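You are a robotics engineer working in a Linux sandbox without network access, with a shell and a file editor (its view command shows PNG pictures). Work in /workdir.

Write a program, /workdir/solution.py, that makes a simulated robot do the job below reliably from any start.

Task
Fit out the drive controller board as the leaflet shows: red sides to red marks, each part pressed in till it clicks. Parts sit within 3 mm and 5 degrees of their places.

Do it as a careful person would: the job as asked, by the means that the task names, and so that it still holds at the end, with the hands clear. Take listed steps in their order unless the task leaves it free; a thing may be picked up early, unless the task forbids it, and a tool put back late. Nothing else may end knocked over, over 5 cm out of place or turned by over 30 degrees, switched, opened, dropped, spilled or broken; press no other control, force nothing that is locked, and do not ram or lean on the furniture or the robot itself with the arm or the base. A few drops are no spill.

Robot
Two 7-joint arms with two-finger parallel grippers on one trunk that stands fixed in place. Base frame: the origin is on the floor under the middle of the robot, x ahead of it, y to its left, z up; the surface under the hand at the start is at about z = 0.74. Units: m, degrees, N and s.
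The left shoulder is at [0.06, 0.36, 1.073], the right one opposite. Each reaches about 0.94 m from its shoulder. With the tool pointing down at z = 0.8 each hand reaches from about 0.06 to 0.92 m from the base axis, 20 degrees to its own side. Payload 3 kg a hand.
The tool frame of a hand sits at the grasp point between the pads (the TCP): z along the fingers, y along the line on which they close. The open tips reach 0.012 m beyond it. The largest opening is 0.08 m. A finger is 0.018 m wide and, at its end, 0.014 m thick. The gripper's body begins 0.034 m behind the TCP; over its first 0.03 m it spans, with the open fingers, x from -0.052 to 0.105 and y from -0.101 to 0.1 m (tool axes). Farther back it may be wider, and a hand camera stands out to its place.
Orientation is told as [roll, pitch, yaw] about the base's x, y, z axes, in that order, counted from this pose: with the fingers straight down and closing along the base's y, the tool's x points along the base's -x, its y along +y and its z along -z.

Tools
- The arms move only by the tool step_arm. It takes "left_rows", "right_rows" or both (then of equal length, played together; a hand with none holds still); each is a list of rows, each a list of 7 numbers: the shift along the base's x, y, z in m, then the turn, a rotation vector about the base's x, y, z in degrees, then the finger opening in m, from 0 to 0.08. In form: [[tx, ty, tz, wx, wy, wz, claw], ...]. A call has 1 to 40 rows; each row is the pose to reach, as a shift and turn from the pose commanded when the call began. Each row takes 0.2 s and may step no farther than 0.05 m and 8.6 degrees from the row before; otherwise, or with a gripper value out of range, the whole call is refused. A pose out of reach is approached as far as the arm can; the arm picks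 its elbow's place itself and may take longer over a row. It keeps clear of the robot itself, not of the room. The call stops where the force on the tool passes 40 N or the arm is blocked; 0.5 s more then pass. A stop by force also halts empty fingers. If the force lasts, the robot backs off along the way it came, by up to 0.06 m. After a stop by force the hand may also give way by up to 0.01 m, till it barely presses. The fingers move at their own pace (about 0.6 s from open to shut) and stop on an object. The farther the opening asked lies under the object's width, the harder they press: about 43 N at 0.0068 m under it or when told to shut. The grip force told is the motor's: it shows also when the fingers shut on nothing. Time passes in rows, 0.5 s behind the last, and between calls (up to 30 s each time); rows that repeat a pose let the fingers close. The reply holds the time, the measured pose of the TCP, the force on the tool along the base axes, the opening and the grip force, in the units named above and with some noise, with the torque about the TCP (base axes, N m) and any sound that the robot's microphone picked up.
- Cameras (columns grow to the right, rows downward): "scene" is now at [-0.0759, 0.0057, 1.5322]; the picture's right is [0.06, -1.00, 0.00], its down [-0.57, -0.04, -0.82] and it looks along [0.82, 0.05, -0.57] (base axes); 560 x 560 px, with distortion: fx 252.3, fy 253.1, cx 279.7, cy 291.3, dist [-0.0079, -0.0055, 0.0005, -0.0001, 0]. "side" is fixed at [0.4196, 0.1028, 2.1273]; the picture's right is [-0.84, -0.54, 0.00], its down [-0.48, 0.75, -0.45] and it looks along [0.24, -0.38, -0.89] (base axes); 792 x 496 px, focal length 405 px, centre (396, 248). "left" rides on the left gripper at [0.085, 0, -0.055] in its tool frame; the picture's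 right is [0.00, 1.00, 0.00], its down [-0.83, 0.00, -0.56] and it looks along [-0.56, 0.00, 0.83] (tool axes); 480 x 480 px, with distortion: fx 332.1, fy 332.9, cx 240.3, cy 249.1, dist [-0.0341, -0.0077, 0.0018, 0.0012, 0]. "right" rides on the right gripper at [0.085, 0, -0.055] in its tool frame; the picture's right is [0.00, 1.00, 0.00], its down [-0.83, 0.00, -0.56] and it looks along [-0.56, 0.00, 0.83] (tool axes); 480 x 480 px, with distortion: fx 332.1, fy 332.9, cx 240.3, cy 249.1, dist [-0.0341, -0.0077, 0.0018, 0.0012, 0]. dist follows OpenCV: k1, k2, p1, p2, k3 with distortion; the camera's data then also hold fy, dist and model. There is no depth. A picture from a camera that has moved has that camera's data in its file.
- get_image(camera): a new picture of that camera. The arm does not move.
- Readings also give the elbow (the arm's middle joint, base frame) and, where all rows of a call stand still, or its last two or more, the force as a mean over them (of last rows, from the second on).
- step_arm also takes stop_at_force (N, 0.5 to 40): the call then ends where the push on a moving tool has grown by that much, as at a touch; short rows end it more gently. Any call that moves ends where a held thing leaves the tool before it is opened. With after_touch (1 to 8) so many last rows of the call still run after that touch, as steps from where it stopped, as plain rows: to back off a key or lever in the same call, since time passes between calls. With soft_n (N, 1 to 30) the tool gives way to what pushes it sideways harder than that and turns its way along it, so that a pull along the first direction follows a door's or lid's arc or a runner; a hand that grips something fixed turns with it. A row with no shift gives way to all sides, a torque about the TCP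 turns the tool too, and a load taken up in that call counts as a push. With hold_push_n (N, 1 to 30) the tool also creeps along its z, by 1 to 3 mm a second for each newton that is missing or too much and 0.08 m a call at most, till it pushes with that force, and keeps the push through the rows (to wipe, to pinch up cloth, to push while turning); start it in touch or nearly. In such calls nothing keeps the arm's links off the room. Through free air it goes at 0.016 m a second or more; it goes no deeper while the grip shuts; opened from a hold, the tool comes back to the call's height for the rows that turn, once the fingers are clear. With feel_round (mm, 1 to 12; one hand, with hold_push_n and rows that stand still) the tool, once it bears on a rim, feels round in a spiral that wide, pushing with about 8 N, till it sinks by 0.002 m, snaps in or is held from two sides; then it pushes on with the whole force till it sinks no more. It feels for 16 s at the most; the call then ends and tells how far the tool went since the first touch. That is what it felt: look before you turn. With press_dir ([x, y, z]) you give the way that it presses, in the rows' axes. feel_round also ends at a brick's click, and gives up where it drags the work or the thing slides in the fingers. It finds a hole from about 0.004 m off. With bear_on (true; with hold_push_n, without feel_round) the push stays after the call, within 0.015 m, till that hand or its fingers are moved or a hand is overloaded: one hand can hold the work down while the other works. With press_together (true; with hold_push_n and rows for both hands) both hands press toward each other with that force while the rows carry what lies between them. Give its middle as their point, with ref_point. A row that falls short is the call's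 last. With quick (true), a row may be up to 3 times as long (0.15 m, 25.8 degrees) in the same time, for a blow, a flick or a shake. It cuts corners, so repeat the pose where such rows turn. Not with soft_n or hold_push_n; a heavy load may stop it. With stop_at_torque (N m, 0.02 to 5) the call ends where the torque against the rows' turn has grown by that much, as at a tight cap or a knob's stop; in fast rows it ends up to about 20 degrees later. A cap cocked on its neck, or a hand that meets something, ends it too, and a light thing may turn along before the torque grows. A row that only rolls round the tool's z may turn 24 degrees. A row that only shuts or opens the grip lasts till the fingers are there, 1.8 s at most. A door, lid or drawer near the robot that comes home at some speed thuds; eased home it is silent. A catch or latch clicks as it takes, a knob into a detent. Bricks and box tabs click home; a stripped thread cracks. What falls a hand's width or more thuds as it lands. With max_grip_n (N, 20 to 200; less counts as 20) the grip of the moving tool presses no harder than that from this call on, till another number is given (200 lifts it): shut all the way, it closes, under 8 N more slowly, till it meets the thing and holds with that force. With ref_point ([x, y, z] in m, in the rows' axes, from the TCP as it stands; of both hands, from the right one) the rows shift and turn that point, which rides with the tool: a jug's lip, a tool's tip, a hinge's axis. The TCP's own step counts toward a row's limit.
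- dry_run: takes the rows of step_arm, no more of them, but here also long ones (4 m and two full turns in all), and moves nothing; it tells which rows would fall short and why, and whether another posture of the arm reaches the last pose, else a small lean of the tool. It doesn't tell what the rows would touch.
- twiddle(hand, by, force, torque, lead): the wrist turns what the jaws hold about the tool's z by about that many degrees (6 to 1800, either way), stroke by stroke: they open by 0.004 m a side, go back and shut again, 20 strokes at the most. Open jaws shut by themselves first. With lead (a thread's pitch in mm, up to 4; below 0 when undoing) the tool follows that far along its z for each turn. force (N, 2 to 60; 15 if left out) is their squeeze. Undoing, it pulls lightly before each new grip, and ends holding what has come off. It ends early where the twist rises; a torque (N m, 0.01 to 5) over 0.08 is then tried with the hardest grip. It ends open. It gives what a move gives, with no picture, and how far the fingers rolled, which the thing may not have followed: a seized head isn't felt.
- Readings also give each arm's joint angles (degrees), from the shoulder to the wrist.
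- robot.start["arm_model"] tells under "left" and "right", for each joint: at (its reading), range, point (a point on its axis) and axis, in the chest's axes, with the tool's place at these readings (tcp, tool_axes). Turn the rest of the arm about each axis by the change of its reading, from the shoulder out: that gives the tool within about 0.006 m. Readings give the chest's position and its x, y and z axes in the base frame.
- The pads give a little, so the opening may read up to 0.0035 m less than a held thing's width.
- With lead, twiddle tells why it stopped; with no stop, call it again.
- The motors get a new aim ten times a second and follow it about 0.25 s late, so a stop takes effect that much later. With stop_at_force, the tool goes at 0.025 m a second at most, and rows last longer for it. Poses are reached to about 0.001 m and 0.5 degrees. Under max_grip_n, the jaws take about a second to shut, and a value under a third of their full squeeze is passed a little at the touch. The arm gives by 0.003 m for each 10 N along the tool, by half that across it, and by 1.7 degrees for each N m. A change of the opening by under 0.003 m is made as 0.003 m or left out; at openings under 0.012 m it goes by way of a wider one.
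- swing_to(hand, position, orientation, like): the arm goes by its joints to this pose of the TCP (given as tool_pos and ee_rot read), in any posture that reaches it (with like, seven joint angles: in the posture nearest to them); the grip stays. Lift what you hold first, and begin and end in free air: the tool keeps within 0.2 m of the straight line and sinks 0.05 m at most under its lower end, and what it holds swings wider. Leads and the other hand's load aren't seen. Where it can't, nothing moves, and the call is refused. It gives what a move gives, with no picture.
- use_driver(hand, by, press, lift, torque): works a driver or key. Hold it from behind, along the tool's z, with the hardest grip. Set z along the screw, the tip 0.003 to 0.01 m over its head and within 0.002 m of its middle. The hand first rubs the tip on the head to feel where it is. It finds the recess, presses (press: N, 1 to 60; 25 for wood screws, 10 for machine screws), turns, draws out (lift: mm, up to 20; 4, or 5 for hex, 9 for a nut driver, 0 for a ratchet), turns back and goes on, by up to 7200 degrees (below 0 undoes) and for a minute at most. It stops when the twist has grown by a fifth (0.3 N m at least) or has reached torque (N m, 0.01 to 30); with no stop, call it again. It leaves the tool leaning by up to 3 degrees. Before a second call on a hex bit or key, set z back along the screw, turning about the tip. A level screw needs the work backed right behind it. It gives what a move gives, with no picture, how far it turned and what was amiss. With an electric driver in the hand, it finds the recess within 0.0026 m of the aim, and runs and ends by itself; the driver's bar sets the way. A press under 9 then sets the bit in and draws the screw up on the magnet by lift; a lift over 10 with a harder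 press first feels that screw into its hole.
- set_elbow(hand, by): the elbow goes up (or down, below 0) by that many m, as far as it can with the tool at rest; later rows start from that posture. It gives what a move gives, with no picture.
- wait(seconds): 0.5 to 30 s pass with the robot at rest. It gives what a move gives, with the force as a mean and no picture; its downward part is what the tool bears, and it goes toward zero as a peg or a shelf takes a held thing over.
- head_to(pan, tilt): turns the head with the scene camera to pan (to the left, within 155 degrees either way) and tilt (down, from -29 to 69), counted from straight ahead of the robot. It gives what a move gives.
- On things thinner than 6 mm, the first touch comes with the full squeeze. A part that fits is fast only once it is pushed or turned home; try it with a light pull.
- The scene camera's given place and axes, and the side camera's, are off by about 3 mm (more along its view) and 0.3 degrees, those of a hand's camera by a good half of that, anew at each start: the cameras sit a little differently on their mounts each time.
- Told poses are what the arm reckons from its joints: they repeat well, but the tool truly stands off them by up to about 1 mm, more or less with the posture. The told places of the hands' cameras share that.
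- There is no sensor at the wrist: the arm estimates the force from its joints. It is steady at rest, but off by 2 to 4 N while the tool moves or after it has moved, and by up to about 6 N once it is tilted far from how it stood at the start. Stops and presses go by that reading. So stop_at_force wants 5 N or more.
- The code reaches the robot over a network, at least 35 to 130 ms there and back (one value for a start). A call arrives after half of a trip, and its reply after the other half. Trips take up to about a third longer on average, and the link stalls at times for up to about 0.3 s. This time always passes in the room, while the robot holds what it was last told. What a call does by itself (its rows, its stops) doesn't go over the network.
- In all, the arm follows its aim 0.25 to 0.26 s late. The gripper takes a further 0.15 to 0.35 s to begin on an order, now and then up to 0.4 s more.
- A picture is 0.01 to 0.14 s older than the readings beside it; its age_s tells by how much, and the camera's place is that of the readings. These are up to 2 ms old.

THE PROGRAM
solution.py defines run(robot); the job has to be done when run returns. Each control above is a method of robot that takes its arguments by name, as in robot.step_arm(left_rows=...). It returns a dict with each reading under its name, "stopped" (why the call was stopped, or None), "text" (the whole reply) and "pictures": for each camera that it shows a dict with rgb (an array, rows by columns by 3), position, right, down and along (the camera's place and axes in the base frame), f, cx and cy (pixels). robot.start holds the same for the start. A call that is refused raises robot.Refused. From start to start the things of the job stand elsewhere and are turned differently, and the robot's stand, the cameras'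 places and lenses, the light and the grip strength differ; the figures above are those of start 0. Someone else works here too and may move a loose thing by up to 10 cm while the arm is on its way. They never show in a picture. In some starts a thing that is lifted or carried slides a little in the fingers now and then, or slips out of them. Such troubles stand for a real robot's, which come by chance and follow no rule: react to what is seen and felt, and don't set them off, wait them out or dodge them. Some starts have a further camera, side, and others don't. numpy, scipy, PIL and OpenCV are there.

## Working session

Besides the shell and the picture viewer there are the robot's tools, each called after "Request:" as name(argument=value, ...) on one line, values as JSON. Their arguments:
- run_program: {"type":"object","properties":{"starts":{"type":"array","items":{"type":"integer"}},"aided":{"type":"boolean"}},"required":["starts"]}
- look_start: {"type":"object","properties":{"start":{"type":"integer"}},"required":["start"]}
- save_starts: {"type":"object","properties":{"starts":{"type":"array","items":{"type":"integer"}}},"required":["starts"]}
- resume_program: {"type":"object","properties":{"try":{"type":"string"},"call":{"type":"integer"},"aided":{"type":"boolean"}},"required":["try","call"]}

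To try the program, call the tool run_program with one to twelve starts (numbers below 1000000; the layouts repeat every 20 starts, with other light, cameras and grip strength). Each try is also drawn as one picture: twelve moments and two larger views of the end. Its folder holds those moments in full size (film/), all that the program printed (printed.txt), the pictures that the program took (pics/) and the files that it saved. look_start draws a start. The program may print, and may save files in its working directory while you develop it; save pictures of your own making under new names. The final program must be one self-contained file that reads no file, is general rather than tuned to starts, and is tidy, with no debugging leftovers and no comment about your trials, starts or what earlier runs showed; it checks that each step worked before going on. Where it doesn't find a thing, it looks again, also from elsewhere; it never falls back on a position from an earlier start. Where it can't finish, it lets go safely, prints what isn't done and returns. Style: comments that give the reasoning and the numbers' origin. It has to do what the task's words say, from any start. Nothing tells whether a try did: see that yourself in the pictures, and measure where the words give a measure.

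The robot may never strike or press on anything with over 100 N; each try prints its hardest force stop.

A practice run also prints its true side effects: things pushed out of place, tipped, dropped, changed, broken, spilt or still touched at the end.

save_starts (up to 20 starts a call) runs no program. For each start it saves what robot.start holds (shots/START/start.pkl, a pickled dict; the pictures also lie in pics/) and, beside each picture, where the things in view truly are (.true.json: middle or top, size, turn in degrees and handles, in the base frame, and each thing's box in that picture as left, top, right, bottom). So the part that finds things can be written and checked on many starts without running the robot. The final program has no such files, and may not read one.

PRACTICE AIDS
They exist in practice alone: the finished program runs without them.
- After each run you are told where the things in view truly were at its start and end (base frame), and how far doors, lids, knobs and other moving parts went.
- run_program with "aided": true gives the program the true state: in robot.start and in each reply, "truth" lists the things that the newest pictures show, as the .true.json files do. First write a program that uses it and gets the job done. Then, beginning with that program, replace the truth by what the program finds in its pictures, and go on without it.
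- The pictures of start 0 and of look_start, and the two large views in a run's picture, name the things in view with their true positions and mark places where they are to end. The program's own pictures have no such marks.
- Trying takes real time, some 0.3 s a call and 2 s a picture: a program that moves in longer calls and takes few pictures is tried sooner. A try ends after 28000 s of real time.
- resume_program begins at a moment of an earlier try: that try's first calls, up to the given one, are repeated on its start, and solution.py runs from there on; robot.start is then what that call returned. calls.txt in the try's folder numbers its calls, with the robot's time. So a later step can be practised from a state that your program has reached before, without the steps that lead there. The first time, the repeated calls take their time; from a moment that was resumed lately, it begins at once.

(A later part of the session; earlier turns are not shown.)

```bash
cd /workdir; ls -la src; cat src/a_vision.py
```

```text
total 100
drwxr-xr-x  2 agent agent  4096 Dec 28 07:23 .
drwxr-xr-x 11 agent agent  4096 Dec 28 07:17 ..
-rw-r--r--  1 agent agent 17905 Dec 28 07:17 a_vision.py
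-rw-r--r--  1 agent agent  7176 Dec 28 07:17 b_kit.py
-rw-r--r--  1 agent agent 18561 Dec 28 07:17 b_search.py
-rw-r--r--  1 agent agent  6945 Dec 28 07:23 c_arm.py
-rw-r--r--  1 agent agent 12343 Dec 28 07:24 c_plan.py
-rw-r--r--  1 agent agent 15436 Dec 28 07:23 d_job.py
-rw-r--r--  1 agent agent  3152 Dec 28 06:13 z_dev.py
"""Fits out the drive controller board as its leaflet shows.

Board and parts are modelled as coloured boxes and cylinders. A model is found in a
hand camera's picture by correlation and then fitted to the picture's edges. Each
part is measured again in the fingers, in one picture with its socket, set onto the
socket lightly and only pressed once it is felt to go in. A part that slips out is
searched for in any pose, stood up again on a bare spot of the board and then fitted.

Lengths are in mm, angles in degrees, forces in N. A pose is a 4 x 4 matrix.
"""
from collections import defaultdict
from dataclasses import dataclass
from functools import cache
from itertools import islice, product

import cv2
import numpy as np
from numpy.linalg import inv, norm
from scipy import ndimage
from scipy.optimize import least_squares
from scipy.spatial import ConvexHull
from scipy.spatial.transform import Rotation


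# ------------------------------------------------------------------ poses

UP = np.array([0, 0, 1.])


def frame(turn=(0, 0, 0), shift=(0, 0, 0)):
    """A pose from a rotation vector and a shift, or many poses from many of them."""
    pose = np.tile(np.eye(4), (*np.broadcast_shapes(np.shape(turn), np.shape(shift))[:-1], 1, 1))
    pose[..., :3, :3] = Rotation.from_rotvec(turn, degrees=True).as_matrix()
    pose[..., :3, 3] = shift
    return pose


def shifted(x=0., y=0., z=0.):
    return frame(shift=(x, y, z))


def turn_of(pose):
    return Rotation.from_matrix(pose[:3, :3]).as_rotvec(degrees=True)


def yaw_of(pose):
    return np.degrees(np.arctan2(pose[..., 1, 0] - pose[..., 0, 1], pose[..., 0, 0] + pose[..., 1, 1]))


def tilt_of(pose):
    return angle_of(pose[..., 2, 2])


def angle_of(cosine):
    return np.degrees(np.arccos(np.clip(cosine, -1, 1)))


def apply(pose, points):
    """Points carried by a pose; by many poses, a set of points for each."""
    shift = pose[:3, 3] if pose.ndim == 2 else pose[..., None, :3, 3]
    return np.asarray(points) @ pose[..., :3, :3].swapaxes(-1, -2) + shift


def turned(pose, turn, about):
    """The pose turned about a point, both given in the base frame."""
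    return frame(turn, about) @ frame(shift=-np.asarray(about, float)) @ pose


def unit(vectors):
    return vectors / np.maximum(norm(vectors, axis=-1, keepdims=True), 1e-9)


def wrap(angle, period=360):
    return (angle + period / 2) % period - period / 2


def lattice(*axes):
    return np.array(list(product(*axes)), float)


# ------------------------------------------------------------------ models

# Brightness and two colour differences. Brightness counts less, since shadow and glare change it.
OPPONENT = np.array([[.2, .2, .2], [.707, -.707, 0], [.408, .408, -.816]], np.float32)
# Colours of upward faces as the hand cameras show them; upright faces are darker by SIDE_LIGHT.
COLOURS = {name: np.float32(rgb) @ OPPONENT.T for name, rgb in dict(
    red=(200, 40, 35), black=(35, 35, 35), dark=(60, 60, 60), grey=(125, 125, 125),
    steel=(165, 165, 160), white=(205, 205, 200), gold=(190, 150, 50), mat=(95, 100, 105),
    board=(30, 90, 45), green=(60, 165, 70), orange=(220, 110, 30), yellow=(210, 180, 35),
    blue=(35, 75, 170), navy=(25, 45, 115), purple=(100, 45, 135), teal=(25, 135, 140),
    foreign=(255, 120, 255)).items()}
SIDE_LIGHT = .6


def box(colour, x, y, width, depth, bottom, top, *traits):
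    """One solid of a model. Traits: 'round' (a cylinder), 'vague' (its edges aren't used)."""
    return colour, (x - width / 2, y - depth / 2, bottom), (x + width / 2, y + depth / 2, top), traits


class Shape:
    """A model made of solids, with sample points along their edges."""

    def __init__(self, solids):
        self.colour = np.array([COLOURS[solid[0]] for solid in solids])
        self.low, self.high = (np.array([solid[i] for solid in solids], float) for i in (1, 2))
        self.round = np.flatnonzero(['round' in solid[3] for solid in solids])
        self.sharp = np.flatnonzero(['vague' not in solid[3] for solid in solids])
        self.bounds = np.array([self.low.min(0), self.high.max(0)])
        self.middle = self.bounds.mean(0)
        self.corners = lattice(*self.bounds.T)
        self.fixed_edges = [edge for i in self.sharp for edge in self._edges_of(i)]

    def _edges_of(self, i):
        """Runs of (points, tangents, solid), a point each mm. A decal has only its top edges."""
        low, size = self.low[i], self.high[i] - self.low[i]
        levels = (1,) if size[2] < .3 else (0, 1)
        if i in self.round:
            angle = np.linspace(0, 2 * np.pi, int(np.pi * size[0]), endpoint=False)
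            cos, sin = np.cos(angle), np.sin(angle)
            for z in levels:
                yield low + size * np.c_[.5 + cos / 2, .5 + sin / 2, z + 0 * cos], np.c_[-sin, cos, 0 * cos], i
            return
        for axis in np.flatnonzero(size > 1.5):
            count = max(1, int((size[axis] - 1) / (1 if size[axis] < 100 else 3)))
            first, second = (k for k in range(3) if k != axis)
            for a in (0, 1):
                for b in levels if second == 2 else (0, 1):
                    share = np.empty((count, 3))
                    share[:, axis] = .5 + ((np.arange(count) + .5) / count - .5) * (1 - 1 / size[axis])
                    share[:, first], share[:, second] = a, b
                    yield low + size * share, np.tile(np.eye(3)[axis], (count, 1)), i

    def edges(self, eye):
        """All edge points with their tangents and solids, the cylinders' flanks as seen from eye."""
        runs = list(self.fixed_edges)
        for i in np.intersect1d(self.round, self.sharp):
            middle, size = (self.low[i] + self.high[i]) / 2, self.high[i] - self.low[i]
            away = eye[:2] - middle[:2]
            z = np.arange(self.low[i, 2] + 1, self.high[i, 2] - .5)
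            for sign in (-1, 1) if len(z) and norm(away) > size[0] else ():
                angle = np.arctan2(away[1], away[0]) + sign * np.arccos(size[0] / 2 / norm(away))
                place = middle[:2] + size[0] / 2 * np.array([np.cos(angle), np.sin(angle)])
                runs.append((np.c_[np.tile(place, (len(z), 1)), z], np.tile([0, 0, 1.], (len(z), 1)), i))
        return (np.vstack([run[0] for run in runs]), np.vstack([run[1] for run in runs]),
                np.concatenate([np.full(len(run[0]), run[2]) for run in runs]))

    def cast(self, pose, eye, rays):
        """For rays from eye (base frame): distance to the first hit (or inf), its solid and colour."""
        eye, rays = apply(inv(pose), eye), (rays @ pose[:3, :3]).astype(np.float32)
        rays[np.abs(rays) < 1e-9] = 1e-9
        ends = [(side - eye).astype(np.float32).T[:, :, None] / rays.T[:, None] for side in (self.low, self.high)]
        enter, leave = np.minimum(*ends), np.maximum(*ends)
        for i in self.round:
            offset = eye[:2] - (self.low[i, :2] + self.high[i, :2]) / 2
            a, b = (rays[:, :2] ** 2).sum(1), rays[:, :2] @ offset
            root = b * b - a * (offset @ offset - (self.high[i, 0] - self.low[i, 0]) ** 2 / 4)
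            enter[:2, i] = np.where(root > 0, (-b - np.sqrt(np.abs(root))) / a, np.inf)
            leave[:2, i] = (-b + np.sqrt(np.abs(root))) / a
        distance = enter.max(0)
        distance[(distance > leave.min(0)) | (distance < 0)] = np.inf
        solid, each = distance.argmin(0), np.arange(len(rays))
        light = SIDE_LIGHT + (1 - SIDE_LIGHT) * np.abs(pose[2, enter[:, solid, each].argmax(0)])
        return distance[solid, each], solid, self.colour[solid] * light[:, None].astype(np.float32)

    def outline(self, pose, eye, others=(), ground='mat'):
        """The edge points that can be seen from eye: (points, tangents, across, expected colour step)."""
        points, tangents, solids = self.edges(apply(inv(pose), eye))
        sight = apply(pose, points) - eye
        across = np.cross(unit(sight), tangents @ pose[:3, :3].T)
        lengthwise, across = norm(across, axis=1) < .25, unit(across)
        # A ray a quarter mm to either side of each point tells what meets at that edge.
        rays = unit(np.vstack([sight + across / 4, sight - across / 4]))
        distance, hit, colour = self.cast(pose, eye, rays)
        own = np.isfinite(distance) & (hit == np.tile(solids, 2))
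        colour[np.isinf(distance)] = COLOURS[ground]
        for other, other_pose in others:
            nearer, _, other_colour = other.cast(other_pose, eye, rays)
            front = nearer < distance
            colour[front], distance[front], own[front] = other_colour[front], nearer[front], False
        step = np.subtract(*colour.reshape(2, -1, 3))
        keep = (np.abs(distance.reshape(2, -1).min(0) - norm(sight, axis=1)) < 1.2) & \
            own.reshape(2, -1).any(0) & (norm(step, axis=1) > 8) & ~lengthwise
        return points[keep], tangents[keep], (across @ pose[:3, :3])[keep], step[keep]


def fingers(gap):
    """Both fingers as the camera sees them: tips of 18 x 14 mm and their shanks.

    They get a margin, except on the pads, which give and so leave a held part's edges in sight.
    """
    return Shape([box('black', 0, side * (gap / 2 + out), width, thick, back, tip, 'vague')
                  for side in (-1, 1)
                  for out, width, thick, back, tip in ((8.1, 20, 14.2, -11, 12.8), (13, 24, 18, -60, -5))])


# ------------------------------------------------------------------ pictures

class View:
    """A hand camera's picture, with the poses of the camera and the tool that go with it."""

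    def __init__(self, picture, tool, mount, gap):
        self.image = picture['rgb'].astype(np.float32) @ OPPONENT.T
        self.focal = np.array([picture['f'], picture.get('fy', picture['f'])])
        self.centre = np.array([picture['cx'], picture['cy']])
        self.distortion = picture.get('dist', (0,) * 5)
        self.tool, self.camera, self.fingers = tool, tool @ mount, fingers(gap)
        self.eye = self.camera[:3, 3]

    def project(self, points):
        local = apply(inv(self.camera), points)
        x, y = (local[..., i] / np.maximum(local[..., 2], 1) for i in (0, 1))
        k1, k2, p1, p2, k3 = self.distortion
        r2 = np.minimum(x * x + y * y, 2)  # the lens model folds back far outside the picture
        radial = 1 + r2 * (k1 + r2 * (k2 + r2 * k3))
        return self.centre + self.focal * np.stack([x * radial + 2 * p1 * x * y + p2 * (r2 + 2 * x * x),
                                                    y * radial + 2 * p2 * x * y + p1 * (r2 + 2 * y * y)], -1)

    def inside(self, pixels, margin=6):
        return ((pixels > margin) & (pixels < np.array(self.image.shape[1::-1]) - 1 - margin)).all(-1)

    def rays(self, points):
        return unit(points.reshape(-1, 3) - self.eye)

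    def shows(self, points):
        """Which points lie in the picture and not behind a finger."""
        finger = self.fingers.cast(self.tool, self.eye, self.rays(points))[0].reshape(points.shape[:-1])
        return self.inside(self.project(points)) & (finger > norm(points - self.eye, axis=-1))

    def sample(self, pixels):
        return cv2.remap(self.image, pixels.astype(np.float32), None, cv2.INTER_CUBIC,
                         borderMode=cv2.BORDER_REPLICATE)


def plane_grid(low, high, z, cell):
    x, y = np.meshgrid(*(np.arange(a, b, cell) for a, b in zip(low, high)), indexing='ij')
    return np.stack([x, y, np.full_like(x, z)], -1)


def paint(view, shape, pose, points, ground, others=()):
    """The colours that the camera should see toward these points, and where they are the shape's."""
    rays = view.rays(points)
    distance, _, colour = shape.cast(pose, view.eye, rays)
    own = np.isfinite(distance)
    colour[~own] = COLOURS[ground]
    for other, other_pose in others:
        nearer, _, other_colour = other.cast(other_pose, view.eye, rays)
        front = nearer < distance
        colour[front], distance[front], own[front] = other_colour[front], nearer[front], False
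    return colour.reshape(points.shape), own.reshape(points.shape[:-1])


def match(view, shape, poses, radius, cell, ground='mat', pad=None):
    """Slides each of these poses up to radius over the level and returns (correlation, pose) of the best.

    Picture and model are both projected onto the level plane through the shape's middle. The
    model's picture takes in a rim of background, which holds the pad that it may stand in.
    """
    rim = 3
    z = apply(poses[0], shape.middle)[2]
    corners = np.vstack([apply(pose, shape.corners) for pose in poses]) - view.eye
    outline = view.eye[:2] + corners[:, :2] * ((z - view.eye[2]) / np.minimum(corners[:, 2:], -10))
    steps = int(np.ceil(radius / cell))
    border = (steps + rim + 1) * cell
    whole = plane_grid(outline.min(0) - border, outline.max(0) + border, z, cell)
    inner = whole[steps:whole.shape[0] - steps, steps:whole.shape[1] - steps]
    seen = cv2.GaussianBlur(view.sample(view.project(whole)), (0, 0), .6)
    best = 0., poses[0]
    for pose in poses:
        colour, own = paint(view, shape, pose, inner, ground, [(pad, pose)] if pad else ())
        mask = cv2.dilate(own.astype(np.float32), np.ones((2 * rim + 1,) * 2, np.uint8))
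        model = cv2.GaussianBlur(colour, (0, 0), .9)
        model = (model - (model * mask[..., None]).sum((0, 1)) / mask.sum()) * mask[..., None]
        sums = cv2.filter2D(np.dstack([seen, (seen ** 2).sum(2)]), -1, mask, anchor=(0, 0))
        sums = sums[:2 * steps + 1, :2 * steps + 1]
        spread = sums[..., 3] - (sums[..., :3] ** 2).sum(2) / mask.sum()
        # A likeness with under half of the model's contrast is grain or shading, so it is marked down.
        energy = (model ** 2).sum()
        score = cv2.matchTemplate(seen, model, cv2.TM_CCORR) / np.sqrt(energy * np.maximum(spread, energy / 4))
        peak = np.unravel_index(score.argmax(), score.shape)
        if score[peak] > best[0]:
            best = float(score[peak]), shifted(*(np.array(peak) - steps) * cell) @ pose
    return best


def visible_edges(view, shape, pose, others, ground):
    """The shape's outline as far as it lies in the picture and clear of the fingers."""
    edges = shape.outline(pose, view.eye, others, ground)
    points, across = apply(pose, edges[0]), edges[2] @ pose[:3, :3].T
    keep = view.shows(points + across / 4) & view.shows(points - across / 4)
    return [each[keep] for each in edges]


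def edge_offsets(view, pixels, normals, step, reach):
    """How far along its normal each edge really lies (pixels), and how clear it is (0 to 1)."""
    places = np.arange(-reach - 1.5, reach + 1.6, .5)
    line = pixels[:, None] + places[:, None] * normals[:, None]
    along = normals[:, None, ::-1] * (1, -1)
    contrast = norm(step, axis=1)[:, None]
    profile = (sum(view.sample(line + k * along) for k in (-1, 0, 1)) * (step / contrast)[:, None]).sum(2) / 3
    slope = (profile[:, 3:-1] - profile[:, 1:-3]) / 2 + (profile[:, 4:] - profile[:, :-4]) / 4
    before, here, after, places = slope[:, :-2], slope[:, 1:-1], slope[:, 2:], places[3:-3]
    # Among slopes of the expected colour the nearer one wins; more than the expected contrast earns nothing.
    merit = np.where((here >= before) & (here > after),
                     np.minimum(here, .6 * contrast) * np.exp(-.75 * (places / reach) ** 2), 0)
    pick = np.arange(len(merit)), merit.argmax(1)
    before, here, after = before[pick], here[pick], after[pick]
    clear = np.where(merit[pick] > 0, np.clip((here - 2) / 12, 0, 1), 0)
    offset = places[pick[1]] + (before - after) / 4 / np.minimum(before - 2 * here + after, -1e-6)
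    return np.where(clear > 0, offset, 0), clear


def fit(shape, views, prior, sigma, start=None, reach=4, others=(), ground='mat', in_hand=False):
    """Fits a pose to the edges in these views; returns it with the share of edges that bear it out.

    sigma tells how well the prior is known: three turns, three shifts, in the shape's axes. With
    in_hand, poses are in the tool's frame. An edge is found to about half a pixel, but some thirty
    points along it err alike, so each counts as if it were good to three pixels.
    """
    pose, support = (prior if start is None else start), 0.
    stiffness = np.diag((3 / np.array(sigma, float)) ** 2)
    for k, span in enumerate(np.maximum(2, reach * np.array([1, .8, .6, .5, .4, 0, 0]))):
        worlds = [view.tool @ pose if in_hand else pose for view in views]
        if k % 3 == 0 and k < 6:
            edges = [visible_edges(view, shape, world, others, ground) for view, world in zip(views, worlds)]
        strayed = inv(prior) @ pose
        normal, right = stiffness.copy(), -stiffness @ np.r_[turn_of(strayed), strayed[:3, 3]]
        found = [[]]
        for view, world, (points, tangents, across, step) in zip(views, worlds, edges):
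            if not len(points):
                continue
            pixels = view.project(apply(world, points))
            slopes = np.stack([view.project(apply(world, points + axis / 100)) - pixels for axis in np.eye(3)], 2) * 100
            normals = np.einsum('nij,nj->ni', slopes, tangents)[:, ::-1] * (1, -1)
            normals *= (np.sign(np.einsum('nij,nj,ni->n', slopes, across, normals)) / norm(normals, axis=1))[:, None]
            offset, clear = edge_offsets(view, pixels, normals, step, span)
            weight = clear / (1 + (offset / (.45 * span)) ** 2) ** 2
            pull = np.einsum('nij,ni->nj', slopes, normals)
            jacobian = np.c_[np.radians(np.cross(points, pull)), pull]
            normal += jacobian.T @ (jacobian * weight[:, None])
            right += jacobian.T @ (weight * offset)
            found.append((clear > .1) & (np.abs(offset) < 1))
        change = np.linalg.solve(normal, right)
        pose = pose @ frame(change[:3], change[3:])
        support = np.concatenate(found).sum() / max(20, sum(map(len, found)))
    return pose, support
```

```bash
cd /workdir; cat src/b_kit.py
```

```text
# ------------------------------------------------------------------ the kit
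# Sizes were measured in close pictures. A part's origin is the middle of its foot, the board's the
# middle of its top; x runs to the right and y away from someone who reads the board's print.

PITCH = 2.54       # of header pins
HEADER_TOP = 8.2
MAT = -17.         # the mat's level under the board's top
BENCH = -28.       # and the bench's


@dataclass(eq=False)
class Kind:
    name: str
    shape: Shape
    socket: list          # solids of its socket, about the socket's middle
    rim: float            # height of the socket's mouth over the board
    depth: float          # how far the foot goes into it
    lead: float           # how far it goes in before the contacts hold it up
    width: float          # between the faces that are gripped, along x
    tips: float           # height of the fingertips over the foot when gripped
    press_at: tuple       # (x, z) of the spot on top that takes a push
    grip_x: float = 0.    # middle between the gripped faces
    room: float = 99.     # how far it goes in before the fingertips meet the socket
    pins: float = 0.      # length of pins that are too fine to search by
    pad: Shape = None     # the foam that it is stored in
    raised: float = 0.    # height of its foot over the mat in that foam
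    period: float = 360.  # turn after which it is the same again


def module(name, colour, length, depth, pins, rows, fittings, press_at, **grip):
    """A small circuit board on two rows of pins. The red row is the near one."""
    solids = [box(colour, 0, 0, length, depth, 8.4, 10.1), box('red', 0, 1.25 - depth / 2, length, 2.5, 10.1, 10.12)]
    socket = []
    for y, row_colour, traits in ((-rows / 2, 'red', ()), (rows / 2, 'black', ('vague',))):
        solids.append(box(row_colour, 0, y, pins * PITCH, PITCH, 6, 8.4))
        solids += [box('gold', (i - (pins - 1) / 2) * PITCH, y, .7, .7, 0, 6, *traits) for i in range(pins)]
        socket.append(box(row_colour, 0, y, pins * PITCH + 1.9, 4.15, 0, HEADER_TOP))
    # The thin edge has to lie well inside the pads, or they squeeze it out.
    grip = {'width': length, 'tips': 4., **grip}
    return Kind(name, Shape(solids + fittings), socket, HEADER_TOP, 6., 1.2, press_at=press_at, pins=6., **grip)


def foam(height):
    return Shape([box('black', 0, 0, 29, 24, -2, height)])


def terminal(colour, ways):
    width = ways * 5.08 + .8
    solids = [box(colour, 0, 1.6, width, 12.4, 7.5, 19.7), box('red', 0, -2.95, width - .6, 3.55, 15.1, 19.8),
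              box(colour, 0, 0, width - 1, 7, 0, 7.5)]
    for x in (np.arange(ways) - (ways - 1) / 2) * 5.08:  # a screw on top and a hole in the back for each wire
        solids += [box('steel', x, 2.2, 3.55, 3.55, 19.7, 19.9, 'round'),
                   box('black', x, 7.8, 3.2, .1, 11.2, 14.8, 'vague')]
    socket = [box(colour, 0, 0, width + 3.9, 10.8, 0, 8.5), box('red', 0, -6.3, width + 3.9, 1.85, 0, 7.8),
              box('black', 0, 0, width + 1.3, 8, 8.5, 8.52, 'vague')]
    return Kind(f'{colour} terminal block', Shape(solids), socket, 8.5, 7.5, 6., width, 11., (0, 19.7),
                pad=foam(7.), raised=1.)


def fuse(colour):
    solids = [box(colour, 0, 0, 5.4, 19.1, 18.3, 19.5), box(colour, 0, 0, 4.2, 18.5, 7.3, 18.3),
              *[box('grey', 0, y, .7, 5.2, 0, 7.3, 'vague') for y in (-4.6, 4.6)]]
    socket = [box('dark', 0, 0, 7, 21.9, 1.25, 8.7), box(colour, 0, 0, 10.2, 25.25, 0, 1.25),
              box('black', 0, 0, 3.3, 16.8, 8.7, 8.72)]
    return Kind(f'{colour} fuse', Shape(solids), socket, 8.7, 7., 1.4, 5.3, 10., (0, 19.4),
                pad=foam(7.2), raised=2., period=180.)


DRIVER = module('driver', 'purple', 20.35, 15.2, 8, 12.6, [box('navy', 0, 0, 9, 9, 10.1, 18.85)], (0, 18.85),
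                width=9., tips=11.)
PROCESSOR = module('processor', 'blue', 44, 17.9, 15, 15.2,
                   [box('dark', -19.25, 0, 8.8, 7.4, 10.1, 13.58, 'vague'),
                    box('steel', -19.25, 0, 8.8, 7.4, 13.58, 13.6), box('white', 12, 0, 4, 5.9, 10.1, 12.4),
                    box('black', 1.5, 0, 8.5, 8.5, 10.1, 11, 'round', 'vague')], (-2, 11), width=45.6, grip_x=-.8)
RADIO = module('radio', 'black', 33.9, 21.8, 8, 19.2,
               [box('dark', -4.1, 0, 17.9, 14.8, 10.1, 13.08, 'vague'), box('steel', -4.1, 0, 17.9, 14.8, 13.08, 13.1),
                *[box('gold', 9.3 + 1.5 * i, 0, .8, 15, 10.1, 10.12, 'vague') for i in range(4)]], (0, 13.1))
DISPLAY = module('display', 'teal', 40.1, 25.8, 6, 23.25, [box('black', 0, 0, 33.9, 18.9, 10.1, 12.9)], (0, 12.9))
GYRO = module('gyro', 'white', 22.05, 17.9, 8, 15.2,
              [box('black', 0, 0, 5, 5, 10.1, 11.1), box('orange', 7, .9, 3.3, 5.9, 10.1, 12.5)], (0, 12.5), room=3.5)
GREEN_TERMINAL, ORANGE_TERMINAL = terminal('green', 4), terminal('orange', 3)
RELAY = Kind('relay', Shape([box('grey', 0, 0, 22.45, 15.1, 9.4, 34), box('red', -8.5, 0, 4.1, 12.9, 34, 34.02),
                             box('grey', -7, 0, .9, 11, 0, 9.4, 'vague'), box('grey', 7, 0, .9, 6.5, 0, 9.4, 'vague')]),
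             [box('red', -7.05, 0, 14.1, 20.15, 0, 10.85), box('dark', 7.05, 0, 14.1, 20.15, 0, 10.85),
              box('black', -7, 0, 2.6, 13.2, 10.85, 10.87), box('black', 7, 0, 2.6, 8.8, 10.85, 10.87)],
             10.85, 8.6, 2., 22.5, 18., (0, 34), pad=foam(9.3), raised=2.)
KNOB = Kind('knob', Shape([box('black', 0, 0, 19, 19, 0, 16, 'round'), box('steel', 0, 0, 15, 15, 16, 16.25, 'round')]),
            [box('grey', 0, 0, 12.6, 12.6, 0, 5.48, 'vague'), box('steel', 0, 0, 12.6, 12.6, 5.48, 5.5),
             box('grey', 0, 0, 5.5, 5.5, 5.5, 20.5, 'round', 'vague')],
            20.5, 11.8, 10., 19., 4., (0, 16.25), period=1.)

# The leaflet's steps in their order: (kind, label, x, y on the board).
STEPS = [(ORANGE_TERMINAL, 'PACK', 84, 60.1),
         *[(GREEN_TERMINAL, f'MOTOR {i + 1}', 40 * i - 90, 60.1) for i in range(4)],
         *[(DRIVER, f'DRIVE {i + 1}', 40 * i - 90, 22) for i in range(4)],
         (fuse('red'), '10 A', 62, 24), (fuse('blue'), '15 A', 84, 24), (fuse('yellow'), '20 A', 106, 24),
         (RADIO, 'RADIO', -14, -16), (PROCESSOR, 'PROCESSOR', -78, -16),
         (DISPLAY, 'DISPLAY', -72, -53), (GYRO, 'GYRO', -10, -53),
         (RELAY, 'RELAY 1', 44, -16), (RELAY, 'RELAY 2', 90, -16),
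         (KNOB, 'SPEED', 50, -53)]

SOCKETS = [[(colour, np.add(low, (x, y, 0)), np.add(high, (x, y, 0)), traits)
            for colour, low, high, traits in kind.socket] for kind, _, x, y in STEPS]
BARE_BOARD = [box('board', 0, 0, 235.6, 151.6, -1.6, 0)]
BOARD = Shape(sum(SOCKETS, BARE_BOARD))
# The same in pieces, with the ground and the metal plate that the board is screwed to.
SCENERY = [Shape(solids) for solids in ([box('mat', 0, 0, 1200, 800, BENCH, MAT, 'vague')], BARE_BOARD,
                                        [box('steel', 0, 0, 250, 166, MAT, -10)], *SOCKETS)]


def seat_pose(board, step, above=0.):
    """Pose of a step's part with its foot so far over the socket's mouth."""
    kind, _, x, y = step
    return board @ shifted(x, y, kind.rim + above)


def home_pose(board, step):
    return seat_pose(board, step, -step[0].depth)
```

```bash
cd /workdir; cat src/b_search.py
```

```text
# ------------------------------------------------------------------ finding a part in any pose

class Relief:
    """The board with what is fitted, and its ground: as models, and as a map of heights with cells of 1 mm."""
    ORIGIN = np.array([150, 100, 0])

    def __init__(self, board, fitted):
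        self.board, self.fitted = board, fitted
        self.things = [(shape, board) for shape in SCENERY] + fitted
        self.heights = np.full((300, 400), BENCH, np.float32)
        self.heights[:, 290:] += 2.5 * np.arange(110)  # the leaflet leans back from 190 mm behind the board's middle
        for shape, pose in self.things[1:]:
            place = (inv(board) @ pose)[:3, 3] + self.ORIGIN
            for low, high in zip(shape.low + place, shape.high + place):
                cells = self.heights[round(low[0]):round(high[0]), round(low[1]):round(high[1])]
                np.maximum(cells, high[2], out=cells)

    def over(self, points, margin=0, floor=MAT):
        """How high these points lie over all that is within margin of them, on a ground at the level floor."""
        heights = cv2.dilate(np.maximum(self.heights, floor), np.ones((2 * margin + 1,) * 2))
        x, y, z = np.moveaxis(apply(inv(self.board), points) + self.ORIGIN, -1, 0)
        return z - heights[np.clip(x, 0, 299).astype(int), np.clip(y, 0, 399).astype(int)]

    def over_ground(self, points):
        """The same where the ground isn't known: the mat ends about a hand's edge before the board."""
        return np.where(apply(inv(self.board), points)[..., 1] < -95, self.over(points, floor=BENCH), self.over(points))


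def tones(image):
    """Log brightness and two colour differences relative to it, so that shade changes only the first."""
    light = np.maximum(image[..., :1] * (5 / 3), 0) + 6
    return np.concatenate([np.log(light), image[..., 1:] / light], -1).astype(np.float32)


def painted(colour):
    """The tones of a model's colour as pictures show it on average: somewhat darker and paler."""
    return tones(colour) * np.float32([1, .85, .85]) - np.float32([.25, 0, 0])


def likeness(seen, expected, light=.4, hue=.07, pale=.2):
    """Log density of the tones seen, given how far brightness, hue and (by glare) saturation may stray."""
    strength = np.hypot(expected[..., 1], expected[..., 2]) + 1e-6
    off = seen - expected
    along = (off[..., 1] * expected[..., 1] + off[..., 2] * expected[..., 2]) / strength
    across_squared, spread = off[..., 1] ** 2 + off[..., 2] ** 2 - along ** 2, hue + pale * strength
    square = (off[..., 0] / light) ** 2 + (along / spread) ** 2 + across_squared / hue ** 2
    return -5 * np.log1p(square / 7) - np.log(15 * light * spread * hue)  # Student's law, for its wide tails


class Evidence:
    """Tells for each pixel of a view how well it goes with the known things, and how far off they are."""
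    GROUND, BOARD, PLATE = range(3)  # the first of the things

    def __init__(self, view, things):
        self.view = view
        self.matrix = np.array([[view.focal[0], 0, view.centre[0]], [0, view.focal[1], view.centre[1]], [0, 0, 1]])
        seen = cv2.undistort(view.image, self.matrix, np.array(view.distortion, float))
        self.tones = tones(cv2.GaussianBlur(seen, (0, 0), .7))
        self.depth, which, expected = self.draw([*things, (view.fingers, view.tool)])
        self.depth[which == len(things)], self.depth[which == self.GROUND] = 0, 600
        # A model may lie a pixel off.
        self.known = np.max([np.where(np.roll(which, shift, (0, 1)) <= self.BOARD, -9,
                                      likeness(self.tones, np.roll(expected, shift, (0, 1))))
                             for shift in ((0, 0), (0, 1), (0, -1), (1, 0), (-1, 0))], 0)
        grey = np.hypot(self.tones[..., 1], self.tones[..., 2]) < .22
        self.known[(which == self.PLATE) & grey] = 3.5  # bare metal may have any brightness
        self.admit(which == self.BOARD, which == self.BOARD, .2, .06)
        mat = self.admit(which == self.GROUND, (which == self.GROUND) & grey, .08, .03)
        self.lighting = mat - painted(COLOURS['mat'])
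        # Whatever else is common on the ground, like foam or wood, is no sign of a part either.
        bins = tuple(np.clip(self.tones * (8, 14, 14) + (-14, 16, 16), 0, 39).astype(int).transpose(2, 0, 1))
        common = np.zeros((40, 40, 40))
        np.add.at(common, bins, (self.known < 0) * (which == self.GROUND) * 8 * 14 * 14 / which.size)
        self.otherwise = np.logaddexp(self.known, np.log(ndimage.gaussian_filter(common, .8)[bins] / 2 + .1))
        # Edges as the cosine and sine of twice their angle, so that they can be blurred. All clear
        # edges count the same, but those of known things nothing.
        dx, dy = (cv2.Sobel(self.tones * np.float32([1, 1.5, 1.5]), -1, i, 1 - i, scale=1 / 8) for i in (1, 0))
        xx, yy, xy = (dx * dx).sum(2), (dy * dy).sum(2), (dx * dy).sum(2)
        novel = cv2.dilate(cv2.GaussianBlur(np.float32(self.known < 1.5), (0, 0), 1.5), np.ones((5, 5)))
        usual = xx + yy + cv2.dilate(xx + yy, np.ones((5, 5))) / 3 + .025 ** 2
        self.edges = np.array([yy - xx, -2 * xy]) * novel / usual

    def draw(self, things):
        """Pictures of these things: their distance, their number and their tones."""
        view = self.view
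        rows, columns = np.indices(self.tones.shape[:2])
        rays = np.dstack([columns, rows, np.ones_like(rows)]) @ inv(self.matrix).T @ view.camera[:3, :3].T
        depths, which, colours = np.full(rows.shape, 600, np.float32), 0 * rows, np.zeros_like(self.tones)
        for i, (shape, pose) in enumerate(things):
            corners = apply(inv(view.camera) @ pose, shape.corners)
            pixels = ((corners / np.maximum(corners[:, 2:], 1)) @ self.matrix.T)[:, :2]
            (left, top), (right, bottom) = np.clip([pixels.min(0), pixels.max(0) + 2], 0, 1e4).astype(int)
            window = np.s_[top:bottom, left:right] if corners[:, 2].min() > 1 else np.s_[:, :]
            if rays[window].size:
                depth, _, colour = shape.cast(pose, view.eye, rays[window].reshape(-1, 3))
                nearer = depth.reshape(depths[window].shape) < depths[window]
                depths[window][nearer], colours[window][nearer] = depth[nearer.ravel()], colour[nearer.ravel()]
                which[window][nearer] = i
        return depths, which, painted(colours)

    def admit(self, surface, sample, light, hue):
        """Takes a plain surface as known, lit or in shadow, and returns its tones from place to place.

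        The lamp and its glare change them slowly across the picture, so they are a running median of
        the sample. Black and white squares in place of all other pixels leave that median as it is.
        """
        small = np.clip((self.tones[::4, ::4] - (4, 0, 0)) * 80 + 128, 0, 255)
        small = np.where(sample[::4, ::4, None], small, np.indices(small.shape[:2]).sum(0)[..., None] % 2 * 255)
        small = cv2.medianBlur(np.rint(small).astype(np.uint8), 25).astype(np.float32)
        local = (cv2.resize(small, surface.shape[::-1]) - 128) / 80 + np.float32([4, 0, 0])
        plain = np.logaddexp(likeness(self.tones, local, light, hue) - .3,
                             likeness(self.tones, local - np.float32([.45, 0, 0]), .25, hue * 1.3, .3) - 2)
        near = cv2.dilate(np.uint8(surface), np.ones((3, 3))) > 0
        self.known[near] = np.maximum(self.known, plain)[near]
        return local

    def pixels(self, local):
        """For columns of points in the camera's frame: their index in a flattened picture, and if they show."""
        height, width = self.depth.shape
        column, row = ((local[..., i, :] / local[..., 2, :] * np.float32(self.matrix[i, i])
                        + np.float32(self.matrix[i, 2] + .5)).astype(np.int32) for i in (0, 1))
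        pixel = np.where((column > 0) & (column < width) & (row > 0) & (row < height), row * width + column, 0)
        return pixel, (pixel > 0) & (local[..., 2, :] < self.depth.ravel()[pixel] + 2)

    def read(self, picture, points, hidden):
        """A picture's values at points of the base frame."""
        pixel, shown = self.pixels(apply(inv(self.view.camera), points).swapaxes(-1, -2))
        return np.where(shown, picture.ravel()[pixel], hidden)

    def favour(self, colours):
        """For each colour, in light and in shade: how much each pixel speaks for it, from -1 to 1."""
        maps = []
        for colour, shade in product(colours, (1, SIDE_LIGHT)):
            expected = painted(colour * shade)
            like = likeness(self.tones, expected)
            misfit = like - likeness(expected, expected)
            if shade == 1:  # an upward face is lit like the mat about it
                like = np.logaddexp(like, likeness(self.tones, expected + self.lighting, .1, .04) - .7)
            maps.append(np.maximum(like - self.otherwise, misfit * .7 - .7))
        return np.tanh(np.float32(maps) / 3)


class Looks:
    """What a kind of part shows toward each of many directions, as points on its faces and on its edges."""
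    FACE, EDGE = 120, 60

    def __init__(self, kind):
        shape = kind.shape
        self.colours, colour_of = np.unique(shape.colour, axis=0, return_inverse=True)
        k = np.arange(400) + .5
        z, angle = 1 - k / 200, k * np.pi * (3 - np.sqrt(5))  # a Fibonacci lattice on the sphere
        self.directions = np.c_[np.sqrt(1 - z * z) * np.cos(angle), np.sqrt(1 - z * z) * np.sin(angle), z]
        self.radius = norm(np.ptp(shape.bounds, axis=0)) / 2
        grid = plane_grid((-1, -1), (1, 1), 0, 1 / 22).reshape(-1, 3) * self.radius
        askew = frame((30, -10, 0))  # lit like this, all three sides of a box differ
        tables, channels = [], []
        for direction in self.directions:
            eye = shape.middle + 200 * direction
            rays = Rotation.align_vectors(direction, UP)[0].apply(grid) - 200 * direction
            distance, solid, _ = shape.cast(np.eye(4), eye, rays)
            hits = np.flatnonzero(np.isfinite(distance))
            # Small marks tell which way round it lies, so they get more than their share of the points.
            colour = colour_of[solid[hits]]
            share = np.cumsum((np.bincount(colour)[colour] + len(hits) / 12) ** -.6)
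            chosen = hits[np.searchsorted(share, np.linspace(0, share[-1], self.FACE))]
            points, solid = eye + rays[chosen] * distance[chosen, None], solid[chosen]
            outward = (points - (shape.low + shape.high)[solid] / 2) / (shape.high - shape.low)[solid]
            normals = np.where(np.abs(outward) == np.abs(outward).max(1)[:, None], np.sign(outward), 0)
            edges, tangents, _, _ = shape.outline(askew, apply(askew, eye), ground='foreign')
            chosen = np.flatnonzero(edges[:, 2] > kind.pins - .1)
            chosen = chosen[np.linspace(0, len(chosen) - 1, self.EDGE).astype(int)]
            tables.append(((np.vstack([points, edges[chosen]]) - shape.middle).T, normals.T, tangents[chosen].T, len(hits)))
            channels.append(2 * colour_of[solid])
        self.points, self.normals, self.tangents, self.area = map(np.float32, zip(*tables))
        self.channel, self.area = np.array(channels), self.area / self.area.mean()
        # Points of the body, which stays out of a socket even where the foot is in one.
        body = self.points[:, :, :self.FACE].transpose(0, 2, 1).reshape(-1, 3)
        self.body = np.random.default_rng(0).choice(body[body[:, 2] + shape.middle[2] > min(kind.depth, 9)], 40)


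looks_of = cache(Looks)


class Search:
    """Looks for one kind of part in any pose, by trying many poses on the evidence of several views."""
    QUARTER_TURNS = Rotation.create_group('O')

    def __init__(self, kind, views, relief, random):
        self.shape, self.looks, self.views, self.relief, self.random = kind.shape, looks_of(kind), views, relief, random
        self.evidence = [Evidence(view, relief.things) for view in views]
        self.favours = [seen.favour(self.looks.colours) for seen in self.evidence]
        # Blurred maps draw a rough pose in; sharp ones tell near poses apart.
        self.soft, self.sharp = ([(ndimage.gaussian_filter(favour, (0, blur, blur)),
                                   ndimage.gaussian_filter(seen.edges, (0, blur, blur)) * gain)
                                  for seen, favour in zip(self.evidence, self.favours)]
                                 for blur, gain in ((2, 2.2), (.7, 1.2)))

    def score(self, maps, turns, middles):
        """How well the faces' colours and the edges' directions bear out each pose, less its sinking into things."""
        looks, face, total = self.looks, Looks.FACE, 0
        for seen, (favour, edges) in zip(self.evidence, maps):
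            eye, axes = seen.view.eye, seen.view.camera[:3, :3]
            k = (np.float32(np.einsum('nij,ni->nj', turns, eye - middles)) @ np.float32(looks.directions.T)).argmax(1)
            rotation, middle = np.float32(axes.T @ turns), np.float32((middles - eye) @ axes)
            pixel, shown = seen.pixels(rotation @ looks.points[k] + middle[..., None])
            shaded = (np.float32(turns[:, 2:]) @ looks.normals[k])[:, 0] < .55
            faces = favour.ravel()[(looks.channel[k] + shaded) * seen.depth.size + pixel[:, :face]]
            flatten = rotation[:, :2] - middle[:, :2, None] / middle[:, 2:, None] * rotation[:, 2:]
            x, y = (flatten @ looks.tangents[k]).transpose(1, 0, 2)
            cos, sin = edges.reshape(2, -1)[:, pixel[:, face:]]
            lines = (cos * (x * x - y * y) + sin * 2 * x * y) / (x * x + y * y + .01)
            total += np.where(shown[:, :face], faces, -.05).mean(1) * looks.area[k] * .8
            total += (lines * shown[:, face:]).mean(1)
        sunk = -self.relief.over_ground(looks.body @ turns.transpose(0, 2, 1) + middles[:, None])
        return total / len(self.evidence) - np.clip(sunk - 1, 0, 3).mean(1) * .6

    def improve(self, turns, middles, *rounds):
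        """Each round keeps so many poses, and of so many random variations of each the best."""
        for keep, tries, spread, maps in rounds:
            wobble = self.random.normal(0, spread, (keep * tries, 6))
            wobble[::tries] = 0
            each = np.repeat(np.arange(keep), tries)
            turns = Rotation.from_rotvec(wobble[:, :3] * 14, degrees=True) * turns[each]
            middles = middles[each] + wobble[:, 3:] * 2
            scores = self.score(maps, turns.as_matrix(), middles)
            best = scores.reshape(keep, tries).argmax(1) + np.arange(keep) * tries
            best = best[np.argsort(-scores[best])]
            turns, middles, scores = turns[best], middles[best], scores[best]
        return turns, middles, scores

    def blobs(self, centre, reach):
        """Yields places about the centre where all views show a patch of the part's colours, best first."""
        floor, size = self.relief.board[2, 3] + MAT, self.looks.radius * .55
        places = np.vstack([plane_grid(centre[:2] - reach, centre[:2] + reach, floor + z, 3).reshape(-1, 3)
                            for z in range(-9, 46, 3)])
        places = places[self.relief.over_ground(places) > 0]
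        share = np.bincount(self.looks.channel.ravel() // 2, minlength=len(self.looks.colours)) / self.looks.channel.size
        votes = 0
        for seen, favour in zip(self.evidence, self.favours):
            patches = np.maximum(np.maximum(favour[::2], favour[1::2]), -.15) + .15
            patches = cv2.GaussianBlur(np.tensordot(np.float32(share), patches, 1), (0, 0), size)
            patches -= cv2.GaussianBlur(patches, (0, 0), size * 2.5) * .6
            votes += np.log(.03 + np.maximum(0, seen.read(patches, places, .03)))
        while votes.max() > -99:
            peak = places[votes.argmax()]
            votes[norm((places - peak) * (1, 1, .6), axis=1) < self.looks.radius * .8] = -99
            yield peak

    def rough(self, place):
        """Rough poses at a place, begun from ones that lie flat and ones that lie anyhow."""
        flat = self.QUARTER_TURNS[self.random.integers(24, size=1500)]
        turns = Rotation.concatenate([Rotation.from_rotvec(self.random.uniform(0, 7, (1500, 1)) * UP) * flat,
                                      Rotation.random(2500, self.random)])
        middles = place + self.random.normal(0, self.looks.radius / 6, (4000, 3))
        return self.improve(turns, middles, (4000, 1, 0, self.soft), (200, 5, 1, self.soft), (100, 8, .7, self.soft))

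    def fine(self, turns, middles):
        """Yields (merit, pose) for the best few different poses that come of rough ones."""
        rounds = (70, 20, .6, self.soft), (50, 25, .4, self.soft), (30, 30, .3, self.sharp), (20, 30, .2, self.sharp)
        turns, middles, _ = self.improve(turns, middles, (100, 12, .8, self.soft), *rounds[:2])
        # A box looks much the same turned by quarters, so those turns of the best pose get two chances each.
        flipped, pivot = turns[0] * self.QUARTER_TURNS, self.looks.body.mean(0)
        middles = np.vstack([middles[:26], *[middles[0] + turns[0].apply(pivot) - flipped.apply(pivot)] * 2])
        turns = Rotation.concatenate([turns[:26], flipped, flipped])
        turns, middles, _ = self.improve(turns, middles, (74, 20, .7, self.soft), *rounds)
        tried = []
        for turn, middle in zip(turns, middles):
            if len(tried) < 4 and all((turn * other.inv()).magnitude() > .2 for other in tried):
                tried.append(turn)
                start = frame(turn.as_rotvec(degrees=True), middle) @ shifted(*-self.shape.middle)
                pose, support = fit(self.shape, self.views, start, (8, 8, 8, 3, 3, 3), reach=3,
                                    others=[(BOARD, self.relief.board), *self.relief.fitted])
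                score = self.score(self.sharp, pose[None, :3, :3], apply(pose, self.shape.middle)[None])[0]
                yield score + support / 2, pose

    def run(self, centre, reach):
        """What is found within reach of the centre: (merit, pose), best first and only one for each place."""
        seeds = sorted(map(self.rough, islice(self.blobs(centre, reach), 14)), key=lambda seed: -seed[2][0])
        finds = sorted((find for seed in seeds[:6] for find in self.fine(*seed[:2])), key=lambda find: -find[0])
        middles = [apply(pose, self.shape.middle) for _, pose in finds]
        return [find for i, find in enumerate(finds) if all(norm(middles[i] - other) > 11 for other in middles[:i])]
```

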